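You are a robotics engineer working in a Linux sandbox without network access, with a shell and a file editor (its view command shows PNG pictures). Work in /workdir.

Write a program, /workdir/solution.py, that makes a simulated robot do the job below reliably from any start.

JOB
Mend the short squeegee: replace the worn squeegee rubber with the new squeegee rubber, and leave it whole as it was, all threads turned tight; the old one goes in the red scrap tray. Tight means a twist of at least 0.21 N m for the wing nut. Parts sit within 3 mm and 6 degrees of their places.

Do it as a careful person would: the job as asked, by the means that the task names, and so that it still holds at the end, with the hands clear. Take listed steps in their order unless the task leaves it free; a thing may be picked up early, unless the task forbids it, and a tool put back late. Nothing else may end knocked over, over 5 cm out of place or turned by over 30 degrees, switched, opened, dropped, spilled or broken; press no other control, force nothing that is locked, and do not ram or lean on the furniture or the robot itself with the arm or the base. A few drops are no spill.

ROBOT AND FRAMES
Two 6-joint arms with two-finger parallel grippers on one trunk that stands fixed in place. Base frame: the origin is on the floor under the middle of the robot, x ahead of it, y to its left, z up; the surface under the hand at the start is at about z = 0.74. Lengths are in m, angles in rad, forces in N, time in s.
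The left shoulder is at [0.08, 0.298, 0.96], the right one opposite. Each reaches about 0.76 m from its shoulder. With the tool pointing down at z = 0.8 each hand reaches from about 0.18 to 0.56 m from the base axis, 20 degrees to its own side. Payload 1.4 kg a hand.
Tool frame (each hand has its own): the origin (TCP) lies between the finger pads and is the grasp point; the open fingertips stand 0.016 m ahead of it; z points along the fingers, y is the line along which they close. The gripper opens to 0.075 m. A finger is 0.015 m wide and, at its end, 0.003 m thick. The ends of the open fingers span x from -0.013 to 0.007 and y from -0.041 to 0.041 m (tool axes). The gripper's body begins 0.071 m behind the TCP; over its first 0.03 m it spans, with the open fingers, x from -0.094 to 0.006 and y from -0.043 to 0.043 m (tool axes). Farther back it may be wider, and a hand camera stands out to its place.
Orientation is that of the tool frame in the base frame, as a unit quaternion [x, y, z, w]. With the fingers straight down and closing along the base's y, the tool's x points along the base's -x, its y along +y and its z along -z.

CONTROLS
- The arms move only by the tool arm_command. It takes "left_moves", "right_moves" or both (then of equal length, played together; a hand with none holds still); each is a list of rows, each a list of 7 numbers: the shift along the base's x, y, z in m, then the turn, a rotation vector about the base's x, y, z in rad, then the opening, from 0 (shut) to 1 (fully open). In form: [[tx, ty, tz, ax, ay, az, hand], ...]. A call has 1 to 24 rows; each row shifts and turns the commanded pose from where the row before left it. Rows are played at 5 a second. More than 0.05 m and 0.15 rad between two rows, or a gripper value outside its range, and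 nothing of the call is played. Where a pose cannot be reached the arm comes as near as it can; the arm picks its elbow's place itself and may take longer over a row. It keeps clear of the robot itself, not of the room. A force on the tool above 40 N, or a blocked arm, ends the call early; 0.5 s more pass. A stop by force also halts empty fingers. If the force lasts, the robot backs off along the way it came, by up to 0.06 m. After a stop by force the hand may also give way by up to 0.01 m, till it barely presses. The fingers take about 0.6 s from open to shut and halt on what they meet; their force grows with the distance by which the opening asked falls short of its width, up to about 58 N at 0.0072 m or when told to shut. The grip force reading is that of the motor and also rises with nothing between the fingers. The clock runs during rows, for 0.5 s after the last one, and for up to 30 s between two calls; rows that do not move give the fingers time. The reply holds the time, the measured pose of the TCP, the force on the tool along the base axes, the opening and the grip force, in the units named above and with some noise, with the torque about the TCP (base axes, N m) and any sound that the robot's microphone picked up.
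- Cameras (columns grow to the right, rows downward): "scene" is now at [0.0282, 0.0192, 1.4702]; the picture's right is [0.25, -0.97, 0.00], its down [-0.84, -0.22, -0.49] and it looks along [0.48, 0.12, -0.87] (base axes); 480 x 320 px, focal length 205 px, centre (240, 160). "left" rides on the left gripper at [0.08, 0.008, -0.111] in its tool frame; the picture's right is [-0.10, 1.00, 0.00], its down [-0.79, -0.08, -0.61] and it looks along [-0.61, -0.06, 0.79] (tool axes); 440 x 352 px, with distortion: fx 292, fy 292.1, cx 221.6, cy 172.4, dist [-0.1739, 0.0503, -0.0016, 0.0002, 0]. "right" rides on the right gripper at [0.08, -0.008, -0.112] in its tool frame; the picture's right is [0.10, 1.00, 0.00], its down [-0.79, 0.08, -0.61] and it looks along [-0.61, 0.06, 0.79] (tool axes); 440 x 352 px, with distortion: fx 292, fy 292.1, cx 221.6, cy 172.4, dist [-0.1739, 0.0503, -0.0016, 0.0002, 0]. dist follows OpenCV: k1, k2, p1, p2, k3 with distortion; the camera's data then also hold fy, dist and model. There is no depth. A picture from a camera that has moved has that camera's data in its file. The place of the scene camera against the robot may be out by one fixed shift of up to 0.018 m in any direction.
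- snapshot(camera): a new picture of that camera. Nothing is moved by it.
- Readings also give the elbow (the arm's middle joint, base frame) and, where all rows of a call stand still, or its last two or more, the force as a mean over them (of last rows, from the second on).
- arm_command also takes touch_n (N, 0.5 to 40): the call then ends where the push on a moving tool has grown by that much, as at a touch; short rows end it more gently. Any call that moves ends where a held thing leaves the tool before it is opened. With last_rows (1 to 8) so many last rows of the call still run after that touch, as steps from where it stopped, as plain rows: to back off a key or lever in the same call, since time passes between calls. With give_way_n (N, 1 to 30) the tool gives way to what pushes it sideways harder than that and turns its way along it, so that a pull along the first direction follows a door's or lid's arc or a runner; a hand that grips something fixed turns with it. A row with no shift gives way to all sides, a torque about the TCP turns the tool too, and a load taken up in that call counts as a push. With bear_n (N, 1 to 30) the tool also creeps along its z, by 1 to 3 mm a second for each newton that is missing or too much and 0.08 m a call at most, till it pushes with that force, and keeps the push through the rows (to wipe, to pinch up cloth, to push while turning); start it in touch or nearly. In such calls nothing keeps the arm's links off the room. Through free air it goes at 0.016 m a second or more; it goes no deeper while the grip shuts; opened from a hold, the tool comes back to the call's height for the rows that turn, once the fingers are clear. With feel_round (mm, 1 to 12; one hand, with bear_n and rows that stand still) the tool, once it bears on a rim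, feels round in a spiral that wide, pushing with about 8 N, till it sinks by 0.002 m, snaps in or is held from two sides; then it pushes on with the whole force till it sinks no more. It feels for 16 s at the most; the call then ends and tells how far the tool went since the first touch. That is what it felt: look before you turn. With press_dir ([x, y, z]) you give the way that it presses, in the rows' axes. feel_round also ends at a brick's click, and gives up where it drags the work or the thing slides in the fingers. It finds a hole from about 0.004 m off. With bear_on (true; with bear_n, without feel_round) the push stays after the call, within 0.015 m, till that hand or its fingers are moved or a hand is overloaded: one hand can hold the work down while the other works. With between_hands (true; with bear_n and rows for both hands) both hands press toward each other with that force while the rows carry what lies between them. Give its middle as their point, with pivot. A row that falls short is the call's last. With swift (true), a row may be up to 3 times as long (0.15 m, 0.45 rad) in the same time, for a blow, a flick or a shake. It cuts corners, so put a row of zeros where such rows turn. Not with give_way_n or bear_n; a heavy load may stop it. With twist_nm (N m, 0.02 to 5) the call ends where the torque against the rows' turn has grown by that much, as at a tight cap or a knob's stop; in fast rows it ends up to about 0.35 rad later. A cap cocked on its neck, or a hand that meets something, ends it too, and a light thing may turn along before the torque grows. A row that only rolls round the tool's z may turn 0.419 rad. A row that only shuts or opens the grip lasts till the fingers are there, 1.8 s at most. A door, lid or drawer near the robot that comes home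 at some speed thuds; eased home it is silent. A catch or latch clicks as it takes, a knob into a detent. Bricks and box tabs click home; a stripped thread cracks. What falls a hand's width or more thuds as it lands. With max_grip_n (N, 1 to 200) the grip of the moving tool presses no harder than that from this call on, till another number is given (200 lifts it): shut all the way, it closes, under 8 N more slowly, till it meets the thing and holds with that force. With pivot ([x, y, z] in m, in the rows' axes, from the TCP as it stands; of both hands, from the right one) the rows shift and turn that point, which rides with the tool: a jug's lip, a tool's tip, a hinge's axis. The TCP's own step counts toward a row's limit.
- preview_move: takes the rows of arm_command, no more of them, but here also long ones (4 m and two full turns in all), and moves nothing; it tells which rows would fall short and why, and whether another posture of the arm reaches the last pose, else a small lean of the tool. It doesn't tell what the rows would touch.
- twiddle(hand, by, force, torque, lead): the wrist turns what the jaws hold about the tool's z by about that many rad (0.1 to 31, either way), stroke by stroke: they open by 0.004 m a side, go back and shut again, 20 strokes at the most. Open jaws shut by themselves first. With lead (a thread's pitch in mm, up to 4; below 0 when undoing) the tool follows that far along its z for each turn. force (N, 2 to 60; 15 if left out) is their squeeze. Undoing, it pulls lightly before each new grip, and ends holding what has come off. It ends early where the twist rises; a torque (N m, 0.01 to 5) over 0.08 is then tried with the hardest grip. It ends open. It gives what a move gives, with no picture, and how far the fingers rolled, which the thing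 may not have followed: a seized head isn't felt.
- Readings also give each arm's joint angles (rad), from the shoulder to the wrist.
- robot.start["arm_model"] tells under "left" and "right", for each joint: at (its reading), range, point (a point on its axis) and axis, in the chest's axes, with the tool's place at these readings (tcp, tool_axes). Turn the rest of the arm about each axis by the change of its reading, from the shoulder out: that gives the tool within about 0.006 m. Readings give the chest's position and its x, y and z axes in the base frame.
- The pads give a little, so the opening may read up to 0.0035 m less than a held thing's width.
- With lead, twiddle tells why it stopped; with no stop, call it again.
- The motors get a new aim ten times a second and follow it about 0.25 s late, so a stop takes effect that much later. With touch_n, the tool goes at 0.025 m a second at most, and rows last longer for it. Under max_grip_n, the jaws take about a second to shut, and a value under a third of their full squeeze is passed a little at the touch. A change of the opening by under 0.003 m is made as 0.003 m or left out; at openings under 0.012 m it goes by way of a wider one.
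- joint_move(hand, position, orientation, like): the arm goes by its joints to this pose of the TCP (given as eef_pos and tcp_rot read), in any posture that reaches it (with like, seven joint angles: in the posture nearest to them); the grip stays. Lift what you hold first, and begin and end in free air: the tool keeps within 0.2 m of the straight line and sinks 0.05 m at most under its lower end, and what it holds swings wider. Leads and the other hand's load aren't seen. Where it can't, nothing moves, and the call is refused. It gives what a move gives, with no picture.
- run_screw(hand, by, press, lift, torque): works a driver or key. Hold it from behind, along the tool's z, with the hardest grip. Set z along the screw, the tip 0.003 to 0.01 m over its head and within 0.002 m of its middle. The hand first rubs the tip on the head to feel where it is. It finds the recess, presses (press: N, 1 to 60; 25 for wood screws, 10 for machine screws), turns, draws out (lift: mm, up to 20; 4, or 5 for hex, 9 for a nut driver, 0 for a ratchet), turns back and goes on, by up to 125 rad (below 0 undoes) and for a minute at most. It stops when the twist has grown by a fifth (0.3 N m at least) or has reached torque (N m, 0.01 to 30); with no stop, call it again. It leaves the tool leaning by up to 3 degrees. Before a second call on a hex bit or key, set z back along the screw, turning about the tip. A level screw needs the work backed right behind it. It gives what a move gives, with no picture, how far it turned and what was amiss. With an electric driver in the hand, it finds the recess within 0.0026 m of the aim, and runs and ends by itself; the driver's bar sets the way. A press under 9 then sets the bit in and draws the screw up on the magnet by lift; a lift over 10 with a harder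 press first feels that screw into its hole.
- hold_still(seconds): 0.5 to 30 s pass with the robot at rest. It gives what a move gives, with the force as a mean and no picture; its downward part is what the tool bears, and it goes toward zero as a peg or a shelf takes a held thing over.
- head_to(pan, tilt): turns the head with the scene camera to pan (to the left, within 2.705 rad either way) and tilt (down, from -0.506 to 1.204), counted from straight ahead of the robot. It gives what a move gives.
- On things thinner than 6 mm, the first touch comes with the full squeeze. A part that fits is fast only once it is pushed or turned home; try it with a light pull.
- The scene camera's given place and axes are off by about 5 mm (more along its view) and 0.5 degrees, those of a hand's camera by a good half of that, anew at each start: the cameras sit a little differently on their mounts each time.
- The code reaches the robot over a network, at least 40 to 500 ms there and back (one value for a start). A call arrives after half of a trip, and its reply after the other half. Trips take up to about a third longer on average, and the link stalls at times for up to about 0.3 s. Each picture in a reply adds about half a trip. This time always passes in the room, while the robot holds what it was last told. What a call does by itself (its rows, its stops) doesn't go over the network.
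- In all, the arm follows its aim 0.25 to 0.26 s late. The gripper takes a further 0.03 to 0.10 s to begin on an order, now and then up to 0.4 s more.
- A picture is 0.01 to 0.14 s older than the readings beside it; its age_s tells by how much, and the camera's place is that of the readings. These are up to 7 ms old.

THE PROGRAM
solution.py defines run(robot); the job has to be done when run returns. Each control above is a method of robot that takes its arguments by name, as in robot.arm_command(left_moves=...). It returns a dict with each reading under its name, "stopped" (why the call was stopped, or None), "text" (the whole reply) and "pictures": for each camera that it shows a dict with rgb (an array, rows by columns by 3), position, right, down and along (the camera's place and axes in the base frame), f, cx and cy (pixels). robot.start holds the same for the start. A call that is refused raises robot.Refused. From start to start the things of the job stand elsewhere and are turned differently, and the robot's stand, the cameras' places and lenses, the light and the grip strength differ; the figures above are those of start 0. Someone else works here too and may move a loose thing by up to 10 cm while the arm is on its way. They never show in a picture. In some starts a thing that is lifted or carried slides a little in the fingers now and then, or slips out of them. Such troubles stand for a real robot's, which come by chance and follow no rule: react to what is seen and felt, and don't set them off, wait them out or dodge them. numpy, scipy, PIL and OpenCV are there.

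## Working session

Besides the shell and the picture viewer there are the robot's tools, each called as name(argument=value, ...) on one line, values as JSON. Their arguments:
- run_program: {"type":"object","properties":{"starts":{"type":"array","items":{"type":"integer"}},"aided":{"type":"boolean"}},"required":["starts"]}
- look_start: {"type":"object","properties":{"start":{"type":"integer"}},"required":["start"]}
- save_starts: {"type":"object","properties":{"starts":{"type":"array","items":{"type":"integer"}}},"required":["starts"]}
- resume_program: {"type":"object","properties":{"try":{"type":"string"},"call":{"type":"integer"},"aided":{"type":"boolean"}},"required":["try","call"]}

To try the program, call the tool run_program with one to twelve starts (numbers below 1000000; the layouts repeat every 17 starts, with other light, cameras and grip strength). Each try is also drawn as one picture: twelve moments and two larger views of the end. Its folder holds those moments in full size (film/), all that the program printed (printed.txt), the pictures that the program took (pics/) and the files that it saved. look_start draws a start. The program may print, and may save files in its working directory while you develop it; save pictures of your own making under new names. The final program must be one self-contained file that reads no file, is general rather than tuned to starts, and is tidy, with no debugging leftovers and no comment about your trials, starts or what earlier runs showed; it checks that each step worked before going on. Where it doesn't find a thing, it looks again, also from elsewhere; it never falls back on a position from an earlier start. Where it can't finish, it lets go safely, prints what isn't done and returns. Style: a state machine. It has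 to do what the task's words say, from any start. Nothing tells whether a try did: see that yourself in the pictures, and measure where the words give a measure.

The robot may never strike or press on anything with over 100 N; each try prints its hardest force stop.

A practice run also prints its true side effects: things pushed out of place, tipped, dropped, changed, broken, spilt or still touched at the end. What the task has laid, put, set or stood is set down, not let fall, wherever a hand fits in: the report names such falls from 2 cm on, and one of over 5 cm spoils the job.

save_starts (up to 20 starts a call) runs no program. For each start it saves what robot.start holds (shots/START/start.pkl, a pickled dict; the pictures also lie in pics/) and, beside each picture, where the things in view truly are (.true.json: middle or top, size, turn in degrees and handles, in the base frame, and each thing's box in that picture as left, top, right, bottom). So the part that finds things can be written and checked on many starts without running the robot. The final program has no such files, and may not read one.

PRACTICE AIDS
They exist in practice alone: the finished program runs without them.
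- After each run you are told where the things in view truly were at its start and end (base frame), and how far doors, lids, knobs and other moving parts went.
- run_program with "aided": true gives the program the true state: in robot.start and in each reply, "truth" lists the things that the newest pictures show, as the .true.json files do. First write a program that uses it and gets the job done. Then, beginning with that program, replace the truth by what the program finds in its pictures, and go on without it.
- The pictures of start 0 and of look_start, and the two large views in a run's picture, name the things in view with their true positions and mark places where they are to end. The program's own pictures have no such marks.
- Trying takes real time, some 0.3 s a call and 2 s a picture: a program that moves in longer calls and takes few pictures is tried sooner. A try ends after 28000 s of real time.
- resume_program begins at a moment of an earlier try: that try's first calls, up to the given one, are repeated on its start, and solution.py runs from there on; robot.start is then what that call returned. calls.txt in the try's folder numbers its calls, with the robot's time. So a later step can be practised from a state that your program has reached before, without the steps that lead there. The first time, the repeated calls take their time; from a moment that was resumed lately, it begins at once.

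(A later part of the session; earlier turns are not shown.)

run_program(starts=[83,88,92,95,96,97,98,99,101,102,104,120])

```text
start 83: the program ran to its end; ended at 1528 s after 952 calls; force stops 0; side effects: none; picture: runs/079_start83/film.png
truly, at the start (base frame, m): new squeegee rubber middle [0.469, 0.145, 0.761], turned -90.0 degrees; clamp bar middle [0.455, -0.09, 0.768], turned -90.0 degrees; wing nut middle [0.455, -0.045, 0.781], turned -90.0 degrees; wing nut middle [0.455, -0.135, 0.781], turned -90.0 degrees; worn squeegee rubber middle [0.443, -0.09, 0.759], turned -90.0 degrees; red scrap tray top [0.475, -0.33, 0.753], turned -90.0 degrees; red scrap tray middle [0.475, -0.33, 0.761], turned -90.0 degrees; squeegee work board middle [0.425, -0.09, 0.748], turned -90.0 degrees; squeegee holder middle [0.479, -0.09, 0.767], turned -90.0 degrees; squeegee leaflet middle [0.731, -0.008, 0.873], turned -82.0 degrees
truly, at the end (base frame, m): new squeegee rubber middle [0.444, -0.089, 0.759], turned -91.0 degrees; clamp bar middle [0.455, -0.09, 0.768], turned -91.0 degrees; wing nut middle [0.456, -0.044, 0.781], turned -37.0 degrees; wing nut middle [0.455, -0.134, 0.781], turned -35.0 degrees; worn squeegee rubber middle [0.476, -0.332, 0.757], turned -90.0 degrees; red scrap tray top [0.475, -0.33, 0.753], turned -90.0 degrees; red scrap tray middle [0.475, -0.33, 0.761], turned -90.0 degrees; printed yellow t-shirt middle [0.491, 0.52, 0.775], its own corners (two of the hem, then the upper outer ends) [[0.572, 0.515, 0.742], [0.496, 0.497, 0.741], [0.475, 0.618, 0.741], [0.552, 0.447, 0.743]], the middle of its top edge [0.399, 0.573, 0.742], 17% lying open; squeegee work board middle [0.425, -0.09, 0.748],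 turned -90.0 degrees; squeegee holder middle [0.479, -0.089, 0.767], turned -90.0 degrees
step: find the squeegee and the parts
step: unscrew the wing nuts
step: take the wing nuts off
step: unscrew the wing nuts
step: take the wing nuts off
step: take the clamp bar off
step: put the worn rubber in the scrap tray
step: fit the new rubber
step: put the clamp bar back
step: put the wing nuts back
step: tighten the wing nuts
the wing nut holds a twist of 0.32 N m
the wing nut holds a twist of 0.83 N m
step: put the wing nuts back
step: tighten the wing nuts
the wing nut holds a twist of 0.48 N m
step: check that both wing nuts are tight
the wing nut holds a twist of 0.57 N m
the wing nut holds a twist of 0.70 N m
step: check the mended squeegee
done: the new rubber is clamped, both wing nuts are tight, and the worn rubber is in the scrap tray

start 88: the program ran to its end; ended at 1468 s after 956 calls; force stops 0; side effects: none; picture: runs/079_start88/film.png
truly, at the start (base frame, m): new squeegee rubber middle [0.469, 0.245, 0.761], turned -90.0 degrees; clamp bar middle [0.455, 0.01, 0.768], turned -90.0 degrees; wing nut middle [0.455, 0.055, 0.781], turned -90.0 degrees; wing nut middle [0.455, -0.035, 0.781], turned -90.0 degrees; worn squeegee rubber middle [0.443, 0.01, 0.759], turned -90.0 degrees; red scrap tray top [0.475, -0.23, 0.753], turned -90.0 degrees; red scrap tray middle [0.475, -0.23, 0.761], turned -90.0 degrees; squeegee work board middle [0.425, 0.01, 0.748], turned -90.0 degrees; squeegee holder middle [0.479, 0.01, 0.767], turned -90.0 degrees
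truly, at the end (base frame, m): new squeegee rubber middle [0.443, 0.011, 0.759], turned -91.0 degrees; clamp bar middle [0.456, 0.011, 0.768], turned -90.0 degrees; wing nut middle [0.456, 0.056, 0.781], turned -163.0 degrees; wing nut middle [0.455, -0.034, 0.781], turned -59.0 degrees; worn squeegee rubber middle [0.474, -0.232, 0.757], turned -89.0 degrees; red scrap tray top [0.475, -0.23, 0.753], turned -90.0 degrees; red scrap tray middle [0.475, -0.23, 0.761], turned -90.0 degrees; printed yellow t-shirt middle [0.491, 0.62, 0.775], its own corners (two of the hem, then the upper outer ends) [[0.571, 0.616, 0.742], [0.496, 0.598, 0.741], [0.474, 0.719, 0.741], [0.552, 0.547, 0.743]], the middle of its top edge [0.399, 0.673, 0.742], 17% lying open; squeegee work board middle [0.425, 0.01, 0.748], turned -90.0 degrees
step: find the squeegee and the parts
step: unscrew the wing nuts
step: take the wing nuts off
step: unscrew the wing nuts
step: take the wing nuts off
step: take the clamp bar off
step: put the worn rubber in the scrap tray
step: fit the new rubber
step: put the clamp bar back
step: put the wing nuts back
step: tighten the wing nuts
the wing nut holds a twist of 0.44 N m
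step: put the wing nuts back
step: tighten the wing nuts
the wing nut holds a twist of 0.45 N m
step: check that both wing nuts are tight
the wing nut holds a twist of 0.47 N m
the wing nut holds a twist of 0.48 N m
step: check the mended squeegee
done: the new rubber is clamped, both wing nuts are tight, and the worn rubber is in the scrap tray

start 92: the program ran to its end; ended at 1852 s after 895 calls; force stops 0; side effects: none; picture: runs/079_start92/film.png
truly, at the start (base frame, m): new squeegee rubber middle [0.469, 0.245, 0.761], turned -90.0 degrees; clamp bar middle [0.455, 0.01, 0.768], turned -90.0 degrees; wing nut middle [0.455, 0.055, 0.781], turned -90.0 degrees; wing nut middle [0.455, -0.035, 0.781], turned -90.0 degrees; worn squeegee rubber middle [0.443, 0.01, 0.759], turned -90.0 degrees; red scrap tray top [0.475, -0.23, 0.753], turned -90.0 degrees; red scrap tray middle [0.475, -0.23, 0.761], turned -90.0 degrees; squeegee work board middle [0.425, 0.01, 0.748], turned -90.0 degrees; squeegee holder middle [0.479, 0.01, 0.767], turned -90.0 degrees; squeegee leaflet middle [0.706, -0.03, 0.873], turned -86.0 degrees
truly, at the end (base frame, m): new squeegee rubber middle [0.444, 0.011, 0.759], turned -90.0 degrees; clamp bar middle [0.456, 0.011, 0.768], turned -91.0 degrees; wing nut middle [0.456, 0.055, 0.781], turned 135.0 degrees; wing nut middle [0.455, -0.035, 0.781], turned -57.0 degrees; worn squeegee rubber middle [0.475, -0.234, 0.757], turned -90.0 degrees; red scrap tray top [0.476, -0.23, 0.753], turned -90.0 degrees; red scrap tray middle [0.476, -0.23, 0.761], turned -90.0 degrees; printed yellow t-shirt middle [0.491, 0.62, 0.775], its own corners (two of the hem, then the upper outer ends)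 [[0.571, 0.616, 0.742], [0.496, 0.598, 0.741], [0.474, 0.719, 0.741], [0.552, 0.547, 0.743]], the middle of its top edge [0.399, 0.673, 0.742], 17% lying open; squeegee work board middle [0.425, 0.01, 0.748], turned -90.0 degrees
step: find the squeegee and the parts
step: unscrew the wing nuts
step: take the wing nuts off
step: unscrew the wing nuts
step: take the wing nuts off
step: take the clamp bar off
step: put the worn rubber in the scrap tray
step: fit the new rubber
step: put the clamp bar back
step: put the wing nuts back
step: tighten the wing nuts
the wing nut holds a twist of 0.48 N m
step: put the wing nuts back
step: tighten the wing nuts
the wing nut holds a twist of 0.45 N m
step: check that both wing nuts are tight
the wing nut holds a twist of 0.47 N m
the wing nut holds a twist of 0.46 N m
step: check the mended squeegee
done: the new rubber is clamped, both wing nuts are tight, and the worn rubber is in the scrap tray

start 95: the program ran to its end; ended at 1529 s after 1015 calls; force stops 0; side effects: none; picture: runs/079_start95/film.png
truly, at the start (base frame, m): new squeegee rubber middle [0.469, 0.245, 0.761], turned -90.0 degrees; clamp bar middle [0.455, 0.01, 0.768], turned -90.0 degrees; wing nut middle [0.455, 0.055, 0.781], turned -90.0 degrees; wing nut middle [0.455, -0.035, 0.781], turned -90.0 degrees; worn squeegee rubber middle [0.443, 0.01, 0.759], turned -90.0 degrees; red scrap tray top [0.475, -0.23, 0.753], turned -90.0 degrees; squeegee work board middle [0.425, 0.01, 0.748], turned -90.0 degrees; red scrap tray middle [0.475, -0.23, 0.761], turned -90.0 degrees; squeegee holder middle [0.479, 0.01, 0.767], turned -90.0 degrees; squeegee leaflet middle [0.743, -0.026, 0.873], turned -105.0 degrees
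truly, at the end (base frame, m): new squeegee rubber middle [0.444, 0.01, 0.759], turned -90.0 degrees; clamp bar middle [0.455, 0.011, 0.768], turned -91.0 degrees; wing nut middle [0.456, 0.055, 0.781], turned 137.0 degrees; wing nut middle [0.455, -0.035, 0.781], turned 24.0 degrees; worn squeegee rubber middle [0.473, -0.233, 0.757], turned -89.0 degrees; red scrap tray top [0.475, -0.23, 0.753], turned -90.0 degrees; red scrap tray middle [0.475, -0.23, 0.761], turned -90.0 degrees; printed yellow t-shirt middle [0.491, 0.62, 0.775], its own corners (two of the hem, then the upper outer ends) [[0.571, 0.616, 0.742], [0.496, 0.598, 0.741], [0.474, 0.719, 0.741], [0.552, 0.547, 0.743]], the middle of its top edge [0.399, 0.673, 0.742], 17% lying open; squeegee work board middle [0.425, 0.01, 0.748], turned -90.0 degrees
step: find the squeegee and the parts
step: unscrew the wing nuts
step: take the wing nuts off
step: unscrew the wing nuts
step: take the wing nuts off
step: take the clamp bar off
step: put the worn rubber in the scrap tray
step: fit the new rubber
step: put the clamp bar back
failed: the clamp bar slipped out of the fingers
step: put the clamp bar back
step: put the wing nuts back
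step: tighten the wing nuts
the wing nut holds a twist of 0.42 N m
step: put the wing nuts back
step: tighten the wing nuts
the wing nut holds a twist of 0.44 N m
step: check that both wing nuts are tight
the wing nut holds a twist of 0.31 N m
the wing nut holds a twist of 0.71 N m
the wing nut holds a twist of 0.48 N m
step: check the mended squeegee
done: the new rubber is clamped, both wing nuts are tight, and the worn rubber is in the scrap tray

start 96: the program ran to its end; ended at 1425 s after 923 calls; force stops 0; side effects: none; picture: runs/079_start96/film.png
truly, at the start (base frame, m): new squeegee rubber middle [0.469, 0.145, 0.761], turned -90.0 degrees; clamp bar middle [0.455, -0.09, 0.768], turned -90.0 degrees; wing nut middle [0.455, -0.045, 0.781], turned -90.0 degrees; wing nut middle [0.455, -0.135, 0.781], turned -90.0 degrees; worn squeegee rubber middle [0.443, -0.09, 0.759], turned -90.0 degrees; red scrap tray top [0.475, -0.33, 0.753], turned -90.0 degrees; squeegee work board middle [0.425, -0.09, 0.748], turned -90.0 degrees; red scrap tray middle [0.475, -0.33, 0.761], turned -90.0 degrees; squeegee holder middle [0.479, -0.09, 0.767], turned -90.0 degrees; squeegee leaflet middle [0.694, -0.089, 0.873], turned -89.0 degrees
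truly, at the end (base frame, m): new squeegee rubber middle [0.444, -0.09, 0.759], turned -91.0 degrees; clamp bar middle [0.456, -0.09, 0.768], turned -90.0 degrees; wing nut middle [0.456, -0.045, 0.781], turned -43.0 degrees; wing nut middle [0.455, -0.135, 0.781], turned 6.0 degrees; worn squeegee rubber middle [0.475, -0.33, 0.757], turned -90.0 degrees; red scrap tray top [0.475, -0.33, 0.753], turned -90.0 degrees; red scrap tray middle [0.475, -0.33, 0.761], turned -90.0 degrees; printed yellow t-shirt middle [0.491, 0.52, 0.775], its own corners (two of the hem, then the upper outer ends) [[0.572, 0.515, 0.742], [0.496, 0.497, 0.741], [0.475, 0.618, 0.741], [0.552, 0.447, 0.743]], the middle of its top edge [0.399, 0.573, 0.742], 17% lying open; squeegee work board middle [0.425, -0.09, 0.748], turned -90.0 degrees; squeegee holder middle [0.479, -0.09, 0.767], turned -90.0 degrees
step: find the squeegee and the parts
step: unscrew the wing nuts
step: take the wing nuts off
step: unscrew the wing nuts
step: take the wing nuts off
step: take the clamp bar off
step: put the worn rubber in the scrap tray
step: fit the new rubber
step: put the clamp bar back
step: put the wing nuts back
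step: tighten the wing nuts
the wing nut holds a twist of 0.43 N m
step: put the wing nuts back
step: tighten the wing nuts
the wing nut holds a twist of 0.19 N m
the wing nut holds a twist of 0.89 N m
step: check that both wing nuts are tight
the wing nut holds a twist of 0.47 N m
the wing nut holds a twist of 0.73 N m
step: check the mended squeegee
done: the new rubber is clamped, both wing nuts are tight, and the worn rubber is in the scrap tray

start 97: the program ran to its end; ended at 1541 s after 981 calls; force stops 0; side effects: none; picture: runs/079_start97/film.png
truly, at the start (base frame, m): new squeegee rubber middle [0.469, 0.245, 0.761], turned -90.0 degrees; clamp bar middle [0.455, 0.01, 0.768], turned -90.0 degrees; wing nut middle [0.455, 0.055, 0.781], turned -90.0 degrees; wing nut middle [0.455, -0.035, 0.781], turned -90.0 degrees; worn squeegee rubber middle [0.443, 0.01, 0.759], turned -90.0 degrees; red scrap tray top [0.475, -0.23, 0.753], turned -90.0 degrees; squeegee work board middle [0.425, 0.01, 0.748], turned -90.0 degrees; squeegee holder middle [0.479, 0.01, 0.767], turned -90.0 degrees; red scrap tray middle [0.475, -0.23, 0.761], turned -90.0 degrees; squeegee leaflet middle [0.724, 0.104, 0.873], turned -86.0 degrees
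truly, at the end (base frame, m): new squeegee rubber middle [0.444, 0.01, 0.759], turned -90.0 degrees; clamp bar middle [0.455, 0.011, 0.768], turned -91.0 degrees; wing nut middle [0.455, 0.055, 0.781], turned -45.0 degrees; wing nut middle [0.455, -0.035, 0.781], turned 127.0 degrees; worn squeegee rubber middle [0.475, -0.229, 0.757], turned -90.0 degrees; red scrap tray top [0.475, -0.23, 0.753], turned -90.0 degrees; red scrap tray middle [0.475, -0.23, 0.761], turned -90.0 degrees; printed yellow t-shirt middle [0.491, 0.62, 0.775], its own corners (two of the hem, then the upper outer ends) [[0.571, 0.616, 0.742], [0.496, 0.598, 0.741], [0.474, 0.719, 0.741], [0.552, 0.547, 0.743]], the middle of its top edge [0.399, 0.673, 0.742], 17% lying open; squeegee work board middle [0.425, 0.01, 0.748], turned -90.0 degrees
step: find the squeegee and the parts
step: unscrew the wing nuts
step: take the wing nuts off
step: unscrew the wing nuts
step: take the wing nuts off
step: take the clamp bar off
step: put the worn rubber in the scrap tray
step: fit the new rubber
step: put the clamp bar back
step: put the wing nuts back
step: tighten the wing nuts
the wing nut holds a twist of 0.46 N m
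step: put the wing nuts back
step: tighten the wing nuts
the wing nut holds a twist of 0.43 N m
step: check that both wing nuts are tight
the wing nut holds a twist of 0.47 N m
the wing nut holds a twist of 0.45 N m
step: check the mended squeegee
done: the new rubber is clamped, both wing nuts are tight, and the worn rubber is in the scrap tray

start 98: the program ran to its end; ended at 1653 s after 962 calls; force stops 0; side effects: none; picture: runs/079_start98/film.png
truly, at the start (base frame, m): new squeegee rubber middle [0.469, 0.245, 0.761], turned -90.0 degrees; clamp bar middle [0.455, 0.01, 0.768], turned -90.0 degrees; wing nut middle [0.455, 0.055, 0.781], turned -90.0 degrees; wing nut middle [0.455, -0.035, 0.781], turned -90.0 degrees; worn squeegee rubber middle [0.443, 0.01, 0.759], turned -90.0 degrees; red scrap tray top [0.475, -0.23, 0.753], turned -90.0 degrees; squeegee work board middle [0.425, 0.01, 0.748], turned -90.0 degrees; squeegee holder middle [0.479, 0.01, 0.767], turned -90.0 degrees; red scrap tray middle [0.475, -0.23, 0.761], turned -90.0 degrees; squeegee leaflet middle [0.721, -0.02, 0.873], turned -92.0 degrees
truly, at the end (base frame, m): new squeegee rubber middle [0.444, 0.012, 0.759], turned -91.0 degrees; clamp bar middle [0.456, 0.011, 0.768], turned -92.0 degrees; wing nut middle [0.456, 0.056, 0.781], turned -157.0 degrees; wing nut middle [0.455, -0.034, 0.781], turned -58.0 degrees; worn squeegee rubber middle [0.476, -0.227, 0.757], turned -90.0 degrees; red scrap tray top [0.475, -0.23, 0.753], turned -90.0 degrees; red scrap tray middle [0.475, -0.23, 0.761], turned -90.0 degrees; printed yellow t-shirt middle [0.491, 0.62, 0.775], its own corners (two of the hem, then the upper outer ends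) [[0.572, 0.615, 0.742], [0.496, 0.597, 0.741], [0.475, 0.718, 0.741], [0.552, 0.547, 0.743]], the middle of its top edge [0.399, 0.673, 0.742], 17% lying open
step: find the squeegee and the parts
step: unscrew the wing nuts
step: take the wing nuts off
step: unscrew the wing nuts
step: take the wing nuts off
step: take the clamp bar off
step: put the worn rubber in the scrap tray
step: fit the new rubber
step: put the clamp bar back
step: put the wing nuts back
step: tighten the wing nuts
the wing nut holds a twist of 0.46 N m
step: put the wing nuts back
step: tighten the wing nuts
the wing nut holds a twist of 0.42 N m
step: check that both wing nuts are tight
the wing nut holds a twist of 0.42 N m
the wing nut holds a twist of 0.49 N m
step: check the mended squeegee
done: the new rubber is clamped, both wing nuts are tight, and the worn rubber is in the scrap tray

start 99: the program ran to its end; ended at 1458 s after 937 calls; force stops 0; side effects: none; picture: runs/079_start99/film.png
truly, at the start (base frame, m): new squeegee rubber middle [0.469, 0.195, 0.761], turned -90.0 degrees; clamp bar middle [0.455, -0.04, 0.768], turned -90.0 degrees; wing nut middle [0.455, 0.005, 0.781], turned -90.0 degrees; wing nut middle [0.455, -0.085, 0.781], turned -90.0 degrees; worn squeegee rubber middle [0.443, -0.04, 0.759], turned -90.0 degrees; red scrap tray top [0.475, -0.28, 0.753], turned -90.0 degrees; red scrap tray middle [0.475, -0.28, 0.761], turned -90.0 degrees; squeegee work board middle [0.425, -0.04, 0.748], turned -90.0 degrees; squeegee holder middle [0.479, -0.04, 0.767], turned -90.0 degrees
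truly, at the end (base frame, m): new squeegee rubber middle [0.444, -0.04, 0.759], turned -91.0 degrees; clamp bar middle [0.456, -0.039, 0.768], turned -90.0 degrees; wing nut middle [0.456, 0.005, 0.781], turned -164.0 degrees; wing nut middle [0.455, -0.085, 0.781], turned 4.0 degrees; worn squeegee rubber middle [0.475, -0.28, 0.757], turned -90.0 degrees; red scrap tray top [0.475, -0.28, 0.753], turned -90.0 degrees; red scrap tray middle [0.475, -0.28, 0.761], turned -90.0 degrees; printed yellow t-shirt middle [0.491, 0.57, 0.775], its own corners (two of the hem, then the upper outer ends) [[0.572, 0.565, 0.742], [0.496, 0.547, 0.741], [0.475, 0.668, 0.741], [0.552, 0.497, 0.743]], the middle of its top edge [0.399, 0.623, 0.742], 17% lying open; squeegee work board middle [0.425, -0.04, 0.748], turned -90.0 degrees
step: find the squeegee and the parts
step: unscrew the wing nuts
step: take the wing nuts off
step: unscrew the wing nuts
step: take the wing nuts off
step: take the clamp bar off
step: put the worn rubber in the scrap tray
step: fit the new rubber
step: put the clamp bar back
step: put the wing nuts back
step: tighten the wing nuts
the wing nut holds a twist of 0.44 N m
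step: put the wing nuts back
step: tighten the wing nuts
the wing nut holds a twist of 0.43 N m
step: check that both wing nuts are tight
the wing nut holds a twist of 0.47 N m
the wing nut holds a twist of 0.45 N m
step: check the mended squeegee
done: the new rubber is clamped, both wing nuts are tight, and the worn rubber is in the scrap tray

start 101: the program ran to its end; ended at 1786 s after 905 calls; force stops 0; side effects: none; picture: runs/079_start101/film.png
truly, at the start (base frame, m): new squeegee rubber middle [0.469, 0.195, 0.761], turned -90.0 degrees; clamp bar middle [0.455, -0.04, 0.768], turned -90.0 degrees; wing nut middle [0.455, 0.005, 0.781], turned -90.0 degrees; wing nut middle [0.455, -0.085, 0.781], turned -90.0 degrees; worn squeegee rubber middle [0.443, -0.04, 0.759], turned -90.0 degrees; red scrap tray top [0.475, -0.28, 0.753], turned -90.0 degrees; squeegee work board middle [0.425, -0.04, 0.748], turned -90.0 degrees; squeegee holder middle [0.479, -0.04, 0.767], turned -90.0 degrees; red scrap tray middle [0.475, -0.28, 0.761], turned -90.0 degrees
truly, at the end (base frame, m): new squeegee rubber middle [0.444, -0.039, 0.759], turned -91.0 degrees; clamp bar middle [0.456, -0.04, 0.768], turned -90.0 degrees; wing nut middle [0.456, 0.006, 0.781], turned 145.0 degrees; wing nut middle [0.455, -0.084, 0.781], turned 12.0 degrees; worn squeegee rubber middle [0.475, -0.275, 0.757], turned -89.0 degrees; red scrap tray top [0.475, -0.28, 0.753], turned -90.0 degrees; red scrap tray middle [0.475, -0.28, 0.761], turned -90.0 degrees; printed yellow t-shirt middle [0.491, 0.57, 0.775], its own corners (two of the hem, then the upper outer ends) [[0.572, 0.565, 0.742], [0.496, 0.547, 0.741], [0.475, 0.668, 0.741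], [0.552, 0.497, 0.743]], the middle of its top edge [0.399, 0.623, 0.742], 17% lying open; squeegee work board middle [0.425, -0.04, 0.748], turned -90.0 degrees; squeegee holder middle [0.479, -0.04, 0.767], turned -90.0 degrees
step: find the squeegee and the parts
step: unscrew the wing nuts
step: take the wing nuts off
step: unscrew the wing nuts
step: take the wing nuts off
step: take the clamp bar off
step: put the worn rubber in the scrap tray
step: fit the new rubber
step: put the clamp bar back
step: put the wing nuts back
step: tighten the wing nuts
the wing nut holds a twist of 0.42 N m
step: put the wing nuts back
step: tighten the wing nuts
the wing nut holds a twist of 0.47 N m
step: check that both wing nuts are tight
the wing nut holds a twist of 0.47 N m
the wing nut holds a twist of 0.48 N m
step: check the mended squeegee
done: the new rubber is clamped, both wing nuts are tight, and the worn rubber is in the scrap tray

start 102: the program ran to its end; ended at 1641 s after 884 calls; force stops 0; side effects: none; picture: runs/079_start102/film.png
truly, at the start (base frame, m): new squeegee rubber middle [0.419, 0.345, 0.761], turned -90.0 degrees; clamp bar middle [0.405, 0.11, 0.768], turned -90.0 degrees; wing nut middle [0.405, 0.155, 0.781], turned -90.0 degrees; wing nut middle [0.405, 0.065, 0.781], turned -90.0 degrees; worn squeegee rubber middle [0.393, 0.11, 0.759], turned -90.0 degrees; squeegee work board middle [0.375, 0.11, 0.748], turned -90.0 degrees; squeegee holder middle [0.429, 0.11, 0.767], turned -90.0 degrees; red scrap tray middle [0.425, -0.13, 0.761], turned -90.0 degrees; squeegee leaflet middle [0.679, 0.192, 0.873], turned -103.0 degrees
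truly, at the end (base frame, m): new squeegee rubber middle [0.395, 0.11, 0.759], turned -91.0 degrees; clamp bar middle [0.406, 0.11, 0.768], turned -91.0 degrees; wing nut middle [0.406, 0.155, 0.781], turned 135.0 degrees; wing nut middle [0.406, 0.065, 0.781], turned 121.0 degrees; worn squeegee rubber middle [0.426, -0.127, 0.757], turned -89.0 degrees; red scrap tray top [0.426, -0.13, 0.753], turned -90.0 degrees; squeegee work board middle [0.376, 0.11, 0.748], turned -90.0 degrees; red scrap tray middle [0.426, -0.13, 0.761], turned -90.0 degrees; squeegee holder middle [0.43, 0.11, 0.767], turned -90.0 degrees; printed yellow t-shirt middle [0.441, 0.72, 0.775], its own corners (two of the hem, then the upper outer ends) [[0.522, 0.715, 0.742], [0.446, 0.697, 0.741], [0.425, 0.818, 0.741], [0.502, 0.647, 0.743]], the middle of its top edge [0.349, 0.773, 0.742], 17% lying open
step: find the squeegee and the parts
step: unscrew the wing nuts
step: take the wing nuts off
step: unscrew the wing nuts
step: take the wing nuts off
step: take the clamp bar off
step: put the worn rubber in the scrap tray
step: fit the new rubber
step: put the clamp bar back
step: put the wing nuts back
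step: tighten the wing nuts
the wing nut holds a twist of 0.42 N m
step: put the wing nuts back
step: tighten the wing nuts
the wing nut holds a twist of 0.43 N m
step: check that both wing nuts are tight
the wing nut holds a twist of 0.48 N m
the wing nut holds a twist of 0.47 N m
step: check the mended squeegee
done: the new rubber is clamped, both wing nuts are tight, and the worn rubber is in the scrap tray

start 104: the program ran to its end; ended at 1846 s after 903 calls; force stops 0; side effects: none; picture: runs/079_start104/film.png
truly, at the start (base frame, m): new squeegee rubber middle [0.419, 0.345, 0.761], turned -90.0 degrees; clamp bar middle [0.405, 0.11, 0.768], turned -90.0 degrees; wing nut middle [0.405, 0.155, 0.781], turned -90.0 degrees; wing nut middle [0.405, 0.065, 0.781], turned -90.0 degrees; worn squeegee rubber middle [0.393, 0.11, 0.759], turned -90.0 degrees; red scrap tray top [0.425, -0.13, 0.753], turned -90.0 degrees; squeegee work board middle [0.375, 0.11, 0.748], turned -90.0 degrees; squeegee holder middle [0.429, 0.11, 0.767], turned -90.0 degrees; red scrap tray middle [0.425, -0.13, 0.761], turned -90.0 degrees; squeegee leaflet middle [0.668, 0.117, 0.873], turned -92.0 degrees
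truly, at the end (base frame, m): new squeegee rubber middle [0.394, 0.111, 0.759], turned -90.0 degrees; clamp bar middle [0.405, 0.111, 0.768], turned -91.0 degrees; wing nut middle [0.406, 0.155, 0.781], turned 130.0 degrees; wing nut middle [0.405, 0.065, 0.781], turned 74.0 degrees; worn squeegee rubber middle [0.425, -0.125, 0.757], turned -89.0 degrees; red scrap tray top [0.426, -0.13, 0.753], turned -90.0 degrees; squeegee work board middle [0.376, 0.11, 0.748], turned -90.0 degrees; red scrap tray middle [0.426, -0.13, 0.761], turned -90.0 degrees; squeegee holder middle [0.43, 0.11, 0.767], turned -90.0 degrees; printed yellow t-shirt middle [0.441, 0.72, 0.775], its own corners (two of the hem, then the upper outer ends) [[0.521, 0.716, 0.742], [0.446, 0.697, 0.741], [0.424, 0.818, 0.741], [0.501, 0.647, 0.743]], the middle of its top edge [0.349, 0.773, 0.742], 17% lying open
step: find the squeegee and the parts
step: unscrew the wing nuts
step: take the wing nuts off
step: unscrew the wing nuts
step: take the wing nuts off
step: take the clamp bar off
step: put the worn rubber in the scrap tray
step: fit the new rubber
step: put the clamp bar back
step: put the wing nuts back
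step: tighten the wing nuts
the wing nut holds a twist of 0.46 N m
step: put the wing nuts back
step: tighten the wing nuts
the wing nut holds a twist of 0.44 N m
step: check that both wing nuts are tight
the wing nut holds a twist of 0.66 N m
the wing nut holds a twist of 0.46 N m
step: check the mended squeegee
done: the new rubber is clamped, both wing nuts are tight, and the worn rubber is in the scrap tray

start 120: the program ran to its end; ended at 1527 s after 941 calls; force stops 0; side effects: none; picture: runs/079_start120/film.png
truly, at the start (base frame, m): new squeegee rubber middle [0.369, 0.295, 0.761], turned -90.0 degrees; clamp bar middle [0.355, 0.06, 0.768], turned -90.0 degrees; wing nut middle [0.355, 0.105, 0.781], turned -90.0 degrees; wing nut middle [0.355, 0.015, 0.781], turned -90.0 degrees; worn squeegee rubber middle [0.343, 0.06, 0.759], turned -90.0 degrees; red scrap tray top [0.375, -0.18, 0.753], turned -90.0 degrees; squeegee work board middle [0.325, 0.06, 0.748], turned -90.0 degrees; red scrap tray middle [0.375, -0.18, 0.761], turned -90.0 degrees; squeegee holder middle [0.379, 0.06, 0.767], turned -90.0 degrees; squeegee leaflet middle [0.632, 0.076, 0.873], turned -97.0 degrees
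truly, at the end (base frame, m): new squeegee rubber middle [0.345, 0.06, 0.759], turned -90.0 degrees; clamp bar middle [0.356, 0.06, 0.768], turned -90.0 degrees; wing nut middle [0.356, 0.105, 0.781], turned 126.0 degrees; wing nut middle [0.356, 0.015, 0.781], turned -64.0 degrees; worn squeegee rubber middle [0.376, -0.181, 0.757], turned -89.0 degrees; red scrap tray top [0.375, -0.18, 0.753], turned -90.0 degrees; red scrap tray middle [0.375, -0.18, 0.761], turned -90.0 degrees; squeegee work board middle [0.325, 0.06, 0.748], turned -90.0 degrees; squeegee holder middle [0.38, 0.06, 0.767], turned -90.0 degrees; printed yellow t-shirt middle [0.391, 0.67, 0.775], its own corners (two of the hem, then the upper outer ends) [[0.471, 0.666, 0.742], [0.396, 0.647, 0.741], [0.374, 0.768, 0.741], [0.452, 0.597, 0.743]], the middle of its top edge [0.299, 0.723, 0.742], 17% lying open
step: find the squeegee and the parts
step: unscrew the wing nuts
step: take the wing nuts off
step: unscrew the wing nuts
step: take the wing nuts off
step: take the clamp bar off
step: put the worn rubber in the scrap tray
failed: the worn rubber slipped out of the fingers
step: put the worn rubber in the scrap tray
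step: fit the new rubber
step: put the clamp bar back
step: put the wing nuts back
step: tighten the wing nuts
the wing nut holds a twist of 0.43 N m
step: put the wing nuts back
step: tighten the wing nuts
the wing nut holds a twist of 0.43 N m
step: check that both wing nuts are tight
the wing nut holds a twist of 0.47 N m
the wing nut holds a twist of 0.45 N m
step: check the mended squeegee
done: the new rubber is clamped, both wing nuts are tight, and the worn rubber is in the scrap tray
```

View /workdir/runs/079_start96/film.png

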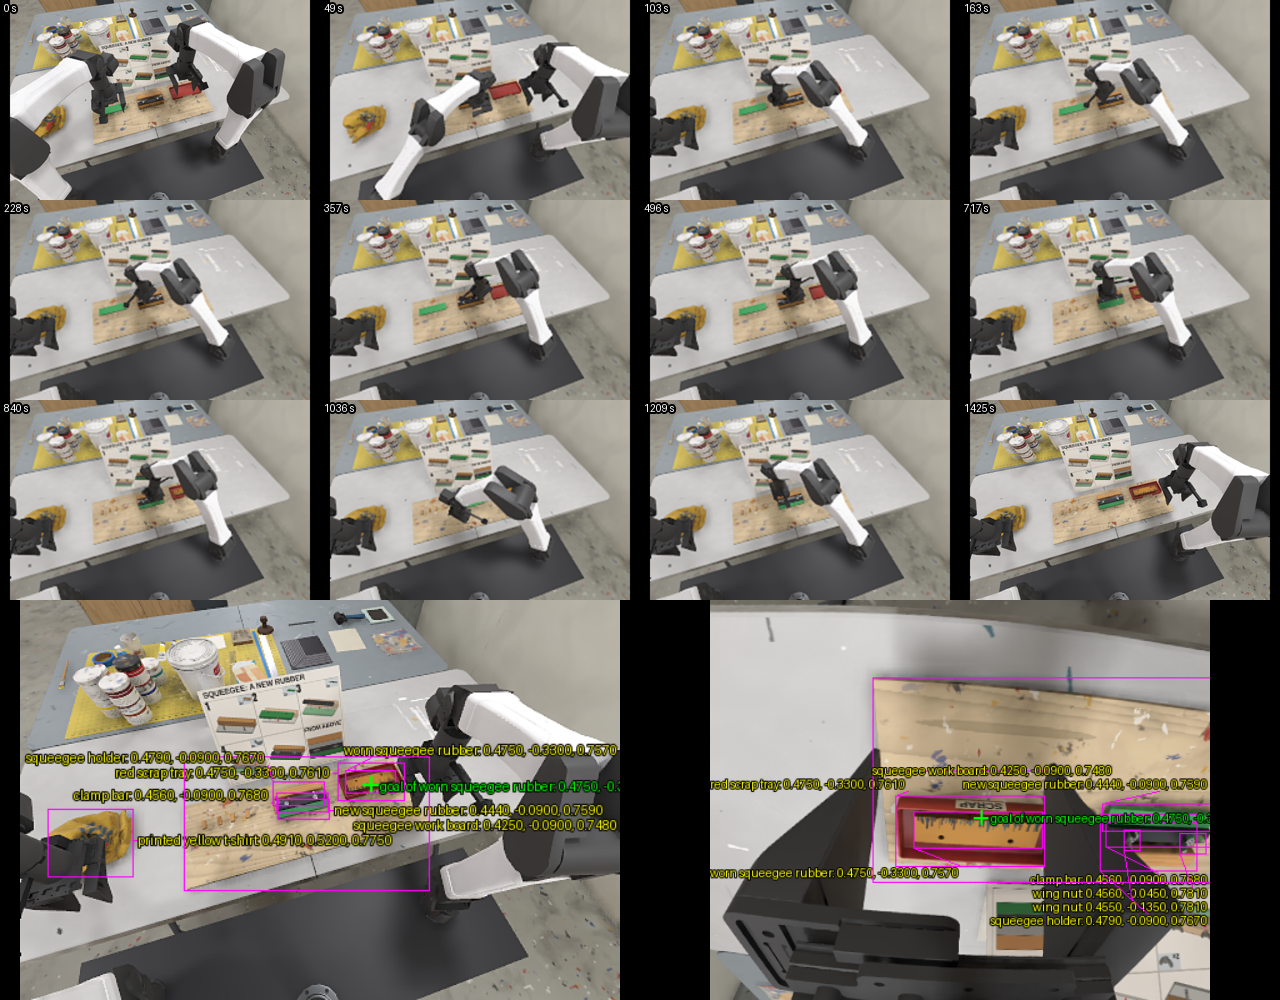

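```bash
cd /workdir; grep -il "crack\|strip" runs/*/dev.txt runs/*/printed.txt | head; grep -h "SOUND" runs/*/dev.txt | sed 's/^\[[0-9]*\]//' | sort | uniq -c | sort -nr | head; grep -h "holds a twist" runs/*/printed.txt runs/*/dev.txt | sed 's/.*of //' | awk '{print int($1*10)/10}' | sort -n | uniq -c; sed -n 1,60p src/a_base.py; ls *.md *.txt 2>/dev/null
```

```text
      1 0.1
      3 0.3
    283 0.4
     22 0.5
      4 0.6
      8 0.7
      2 0.8
      1 1.1
      1 1.4
"""Mends the short squeegee.

The wing nuts and the clamp bar come off and are set aside, the worn rubber goes into the scrap tray, the new one
goes onto the studs, and bar and nuts go back on; the nuts are turned until they hold the twist.

The arms' readings are too rough for this, so the grain of the work board is mapped first. Every later picture
from a hand's camera is placed on that map, which tells where the fingers and the parts truly are.
"""
from collections import Counter
from contextlib import suppress

import cv2
import numpy as np
from scipy.spatial.transform import Rotation

DEG = np.pi / 180

# The work frame has its origin on the board between the two studs, x toward the handle, y along the bar, z up.
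# BOARD_TOP is its height in the base frame; the other places are given in it. Lengths are in m.
BOARD_TOP = 0.749
BOARD_FRONT, BOARD_BACK, BOARD_END = -0.165, 0.105, 0.36
BENCH_TOP = -0.009
INNER_ROW, MIDDLE_ROW, OUTER_ROW = -0.08, -0.11, -0.13

# The parts' shapes; *_HALF are half sizes.
HOLDER_BOX = (np.array([-0.036, -0.092, 0.0]), np.array([0.068, 0.092, 0.036]))
PLATE_TOP, HANDLE_X = 0.006, 0.047
STUD_Y, STUD_TOP = 0.045, 0.036
RUBBER_HALF, RUBBER_HOLE_X = np.array([0.0225, 0.08, 0.0045]), 0.0115
RUBBER_TOP = PLATE_TOP + 2 * RUBBER_HALF[2]
BAR_HALF = np.array([0.011, 0.08, 0.004])
BAR_TOP = RUBBER_TOP + 2 * BAR_HALF[2]
TRAY_HALF, TRAY_FLOOR = np.array([0.045, 0.1, 0.012]), 0.004
HUB_TOP, WING_PEAK, WING_END, WING_ELBOW = 0.009, (0.0112, 0.0187), (0.0152, 0.0177), (0.0156, 0.011)

# The threads. TIGHT (N m) leaves a margin over the 0.21 asked for, since the wrist's friction blurs the reading.
PITCH, THREAD_START = 0.001, 0.029
THREAD_CLEARED = THREAD_START + 0.0012
TIGHT = 0.42
NUT_STIFFNESS, WRIST_STIFFNESS = 0.65, 9.7

# The hands. TIP is how far the fingertips stand ahead of the TCP; forces are in N.
TIP = 0.016
FULL_OPEN, SWING_OPEN = 0.075, 0.043
LIGHT_GRIP, FULL_GRIP, HARD_PUSH = 22, 200, 12
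LEAN, FARTHEST_LEANS = 10 * DEG, (-35 * DEG, 48 * DEG)
GRIP_HEIGHT, CARRY_HEIGHT, BEAR_DOWN = 0.003, 0.047, 0.008
TRIM_LIMIT = np.repeat([0.012, 0.08], 3)

# A gripper keeps off the trunk while these balls (tool x, tool z from the fingertips, radius) stay clear of the
# corner TRUNK_EDGE (base x and z). Nuts are not set down nearer to the robot than NEAREST_PLACE (base x).
GRIPPER_BALLS = np.array([(0.137, -0.16, 0.031), (-0.039, -0.116, 0.139), (-0.011, -0.037, 0.105)])
TRUNK_EDGE, NEAREST_PLACE, SHOULDER_ROOM = (0.1, 0.857), 0.26, 0.105


class Trouble(Exception):
    """A step did not work."""


class OutOfReach(Trouble):
dev.txt
```

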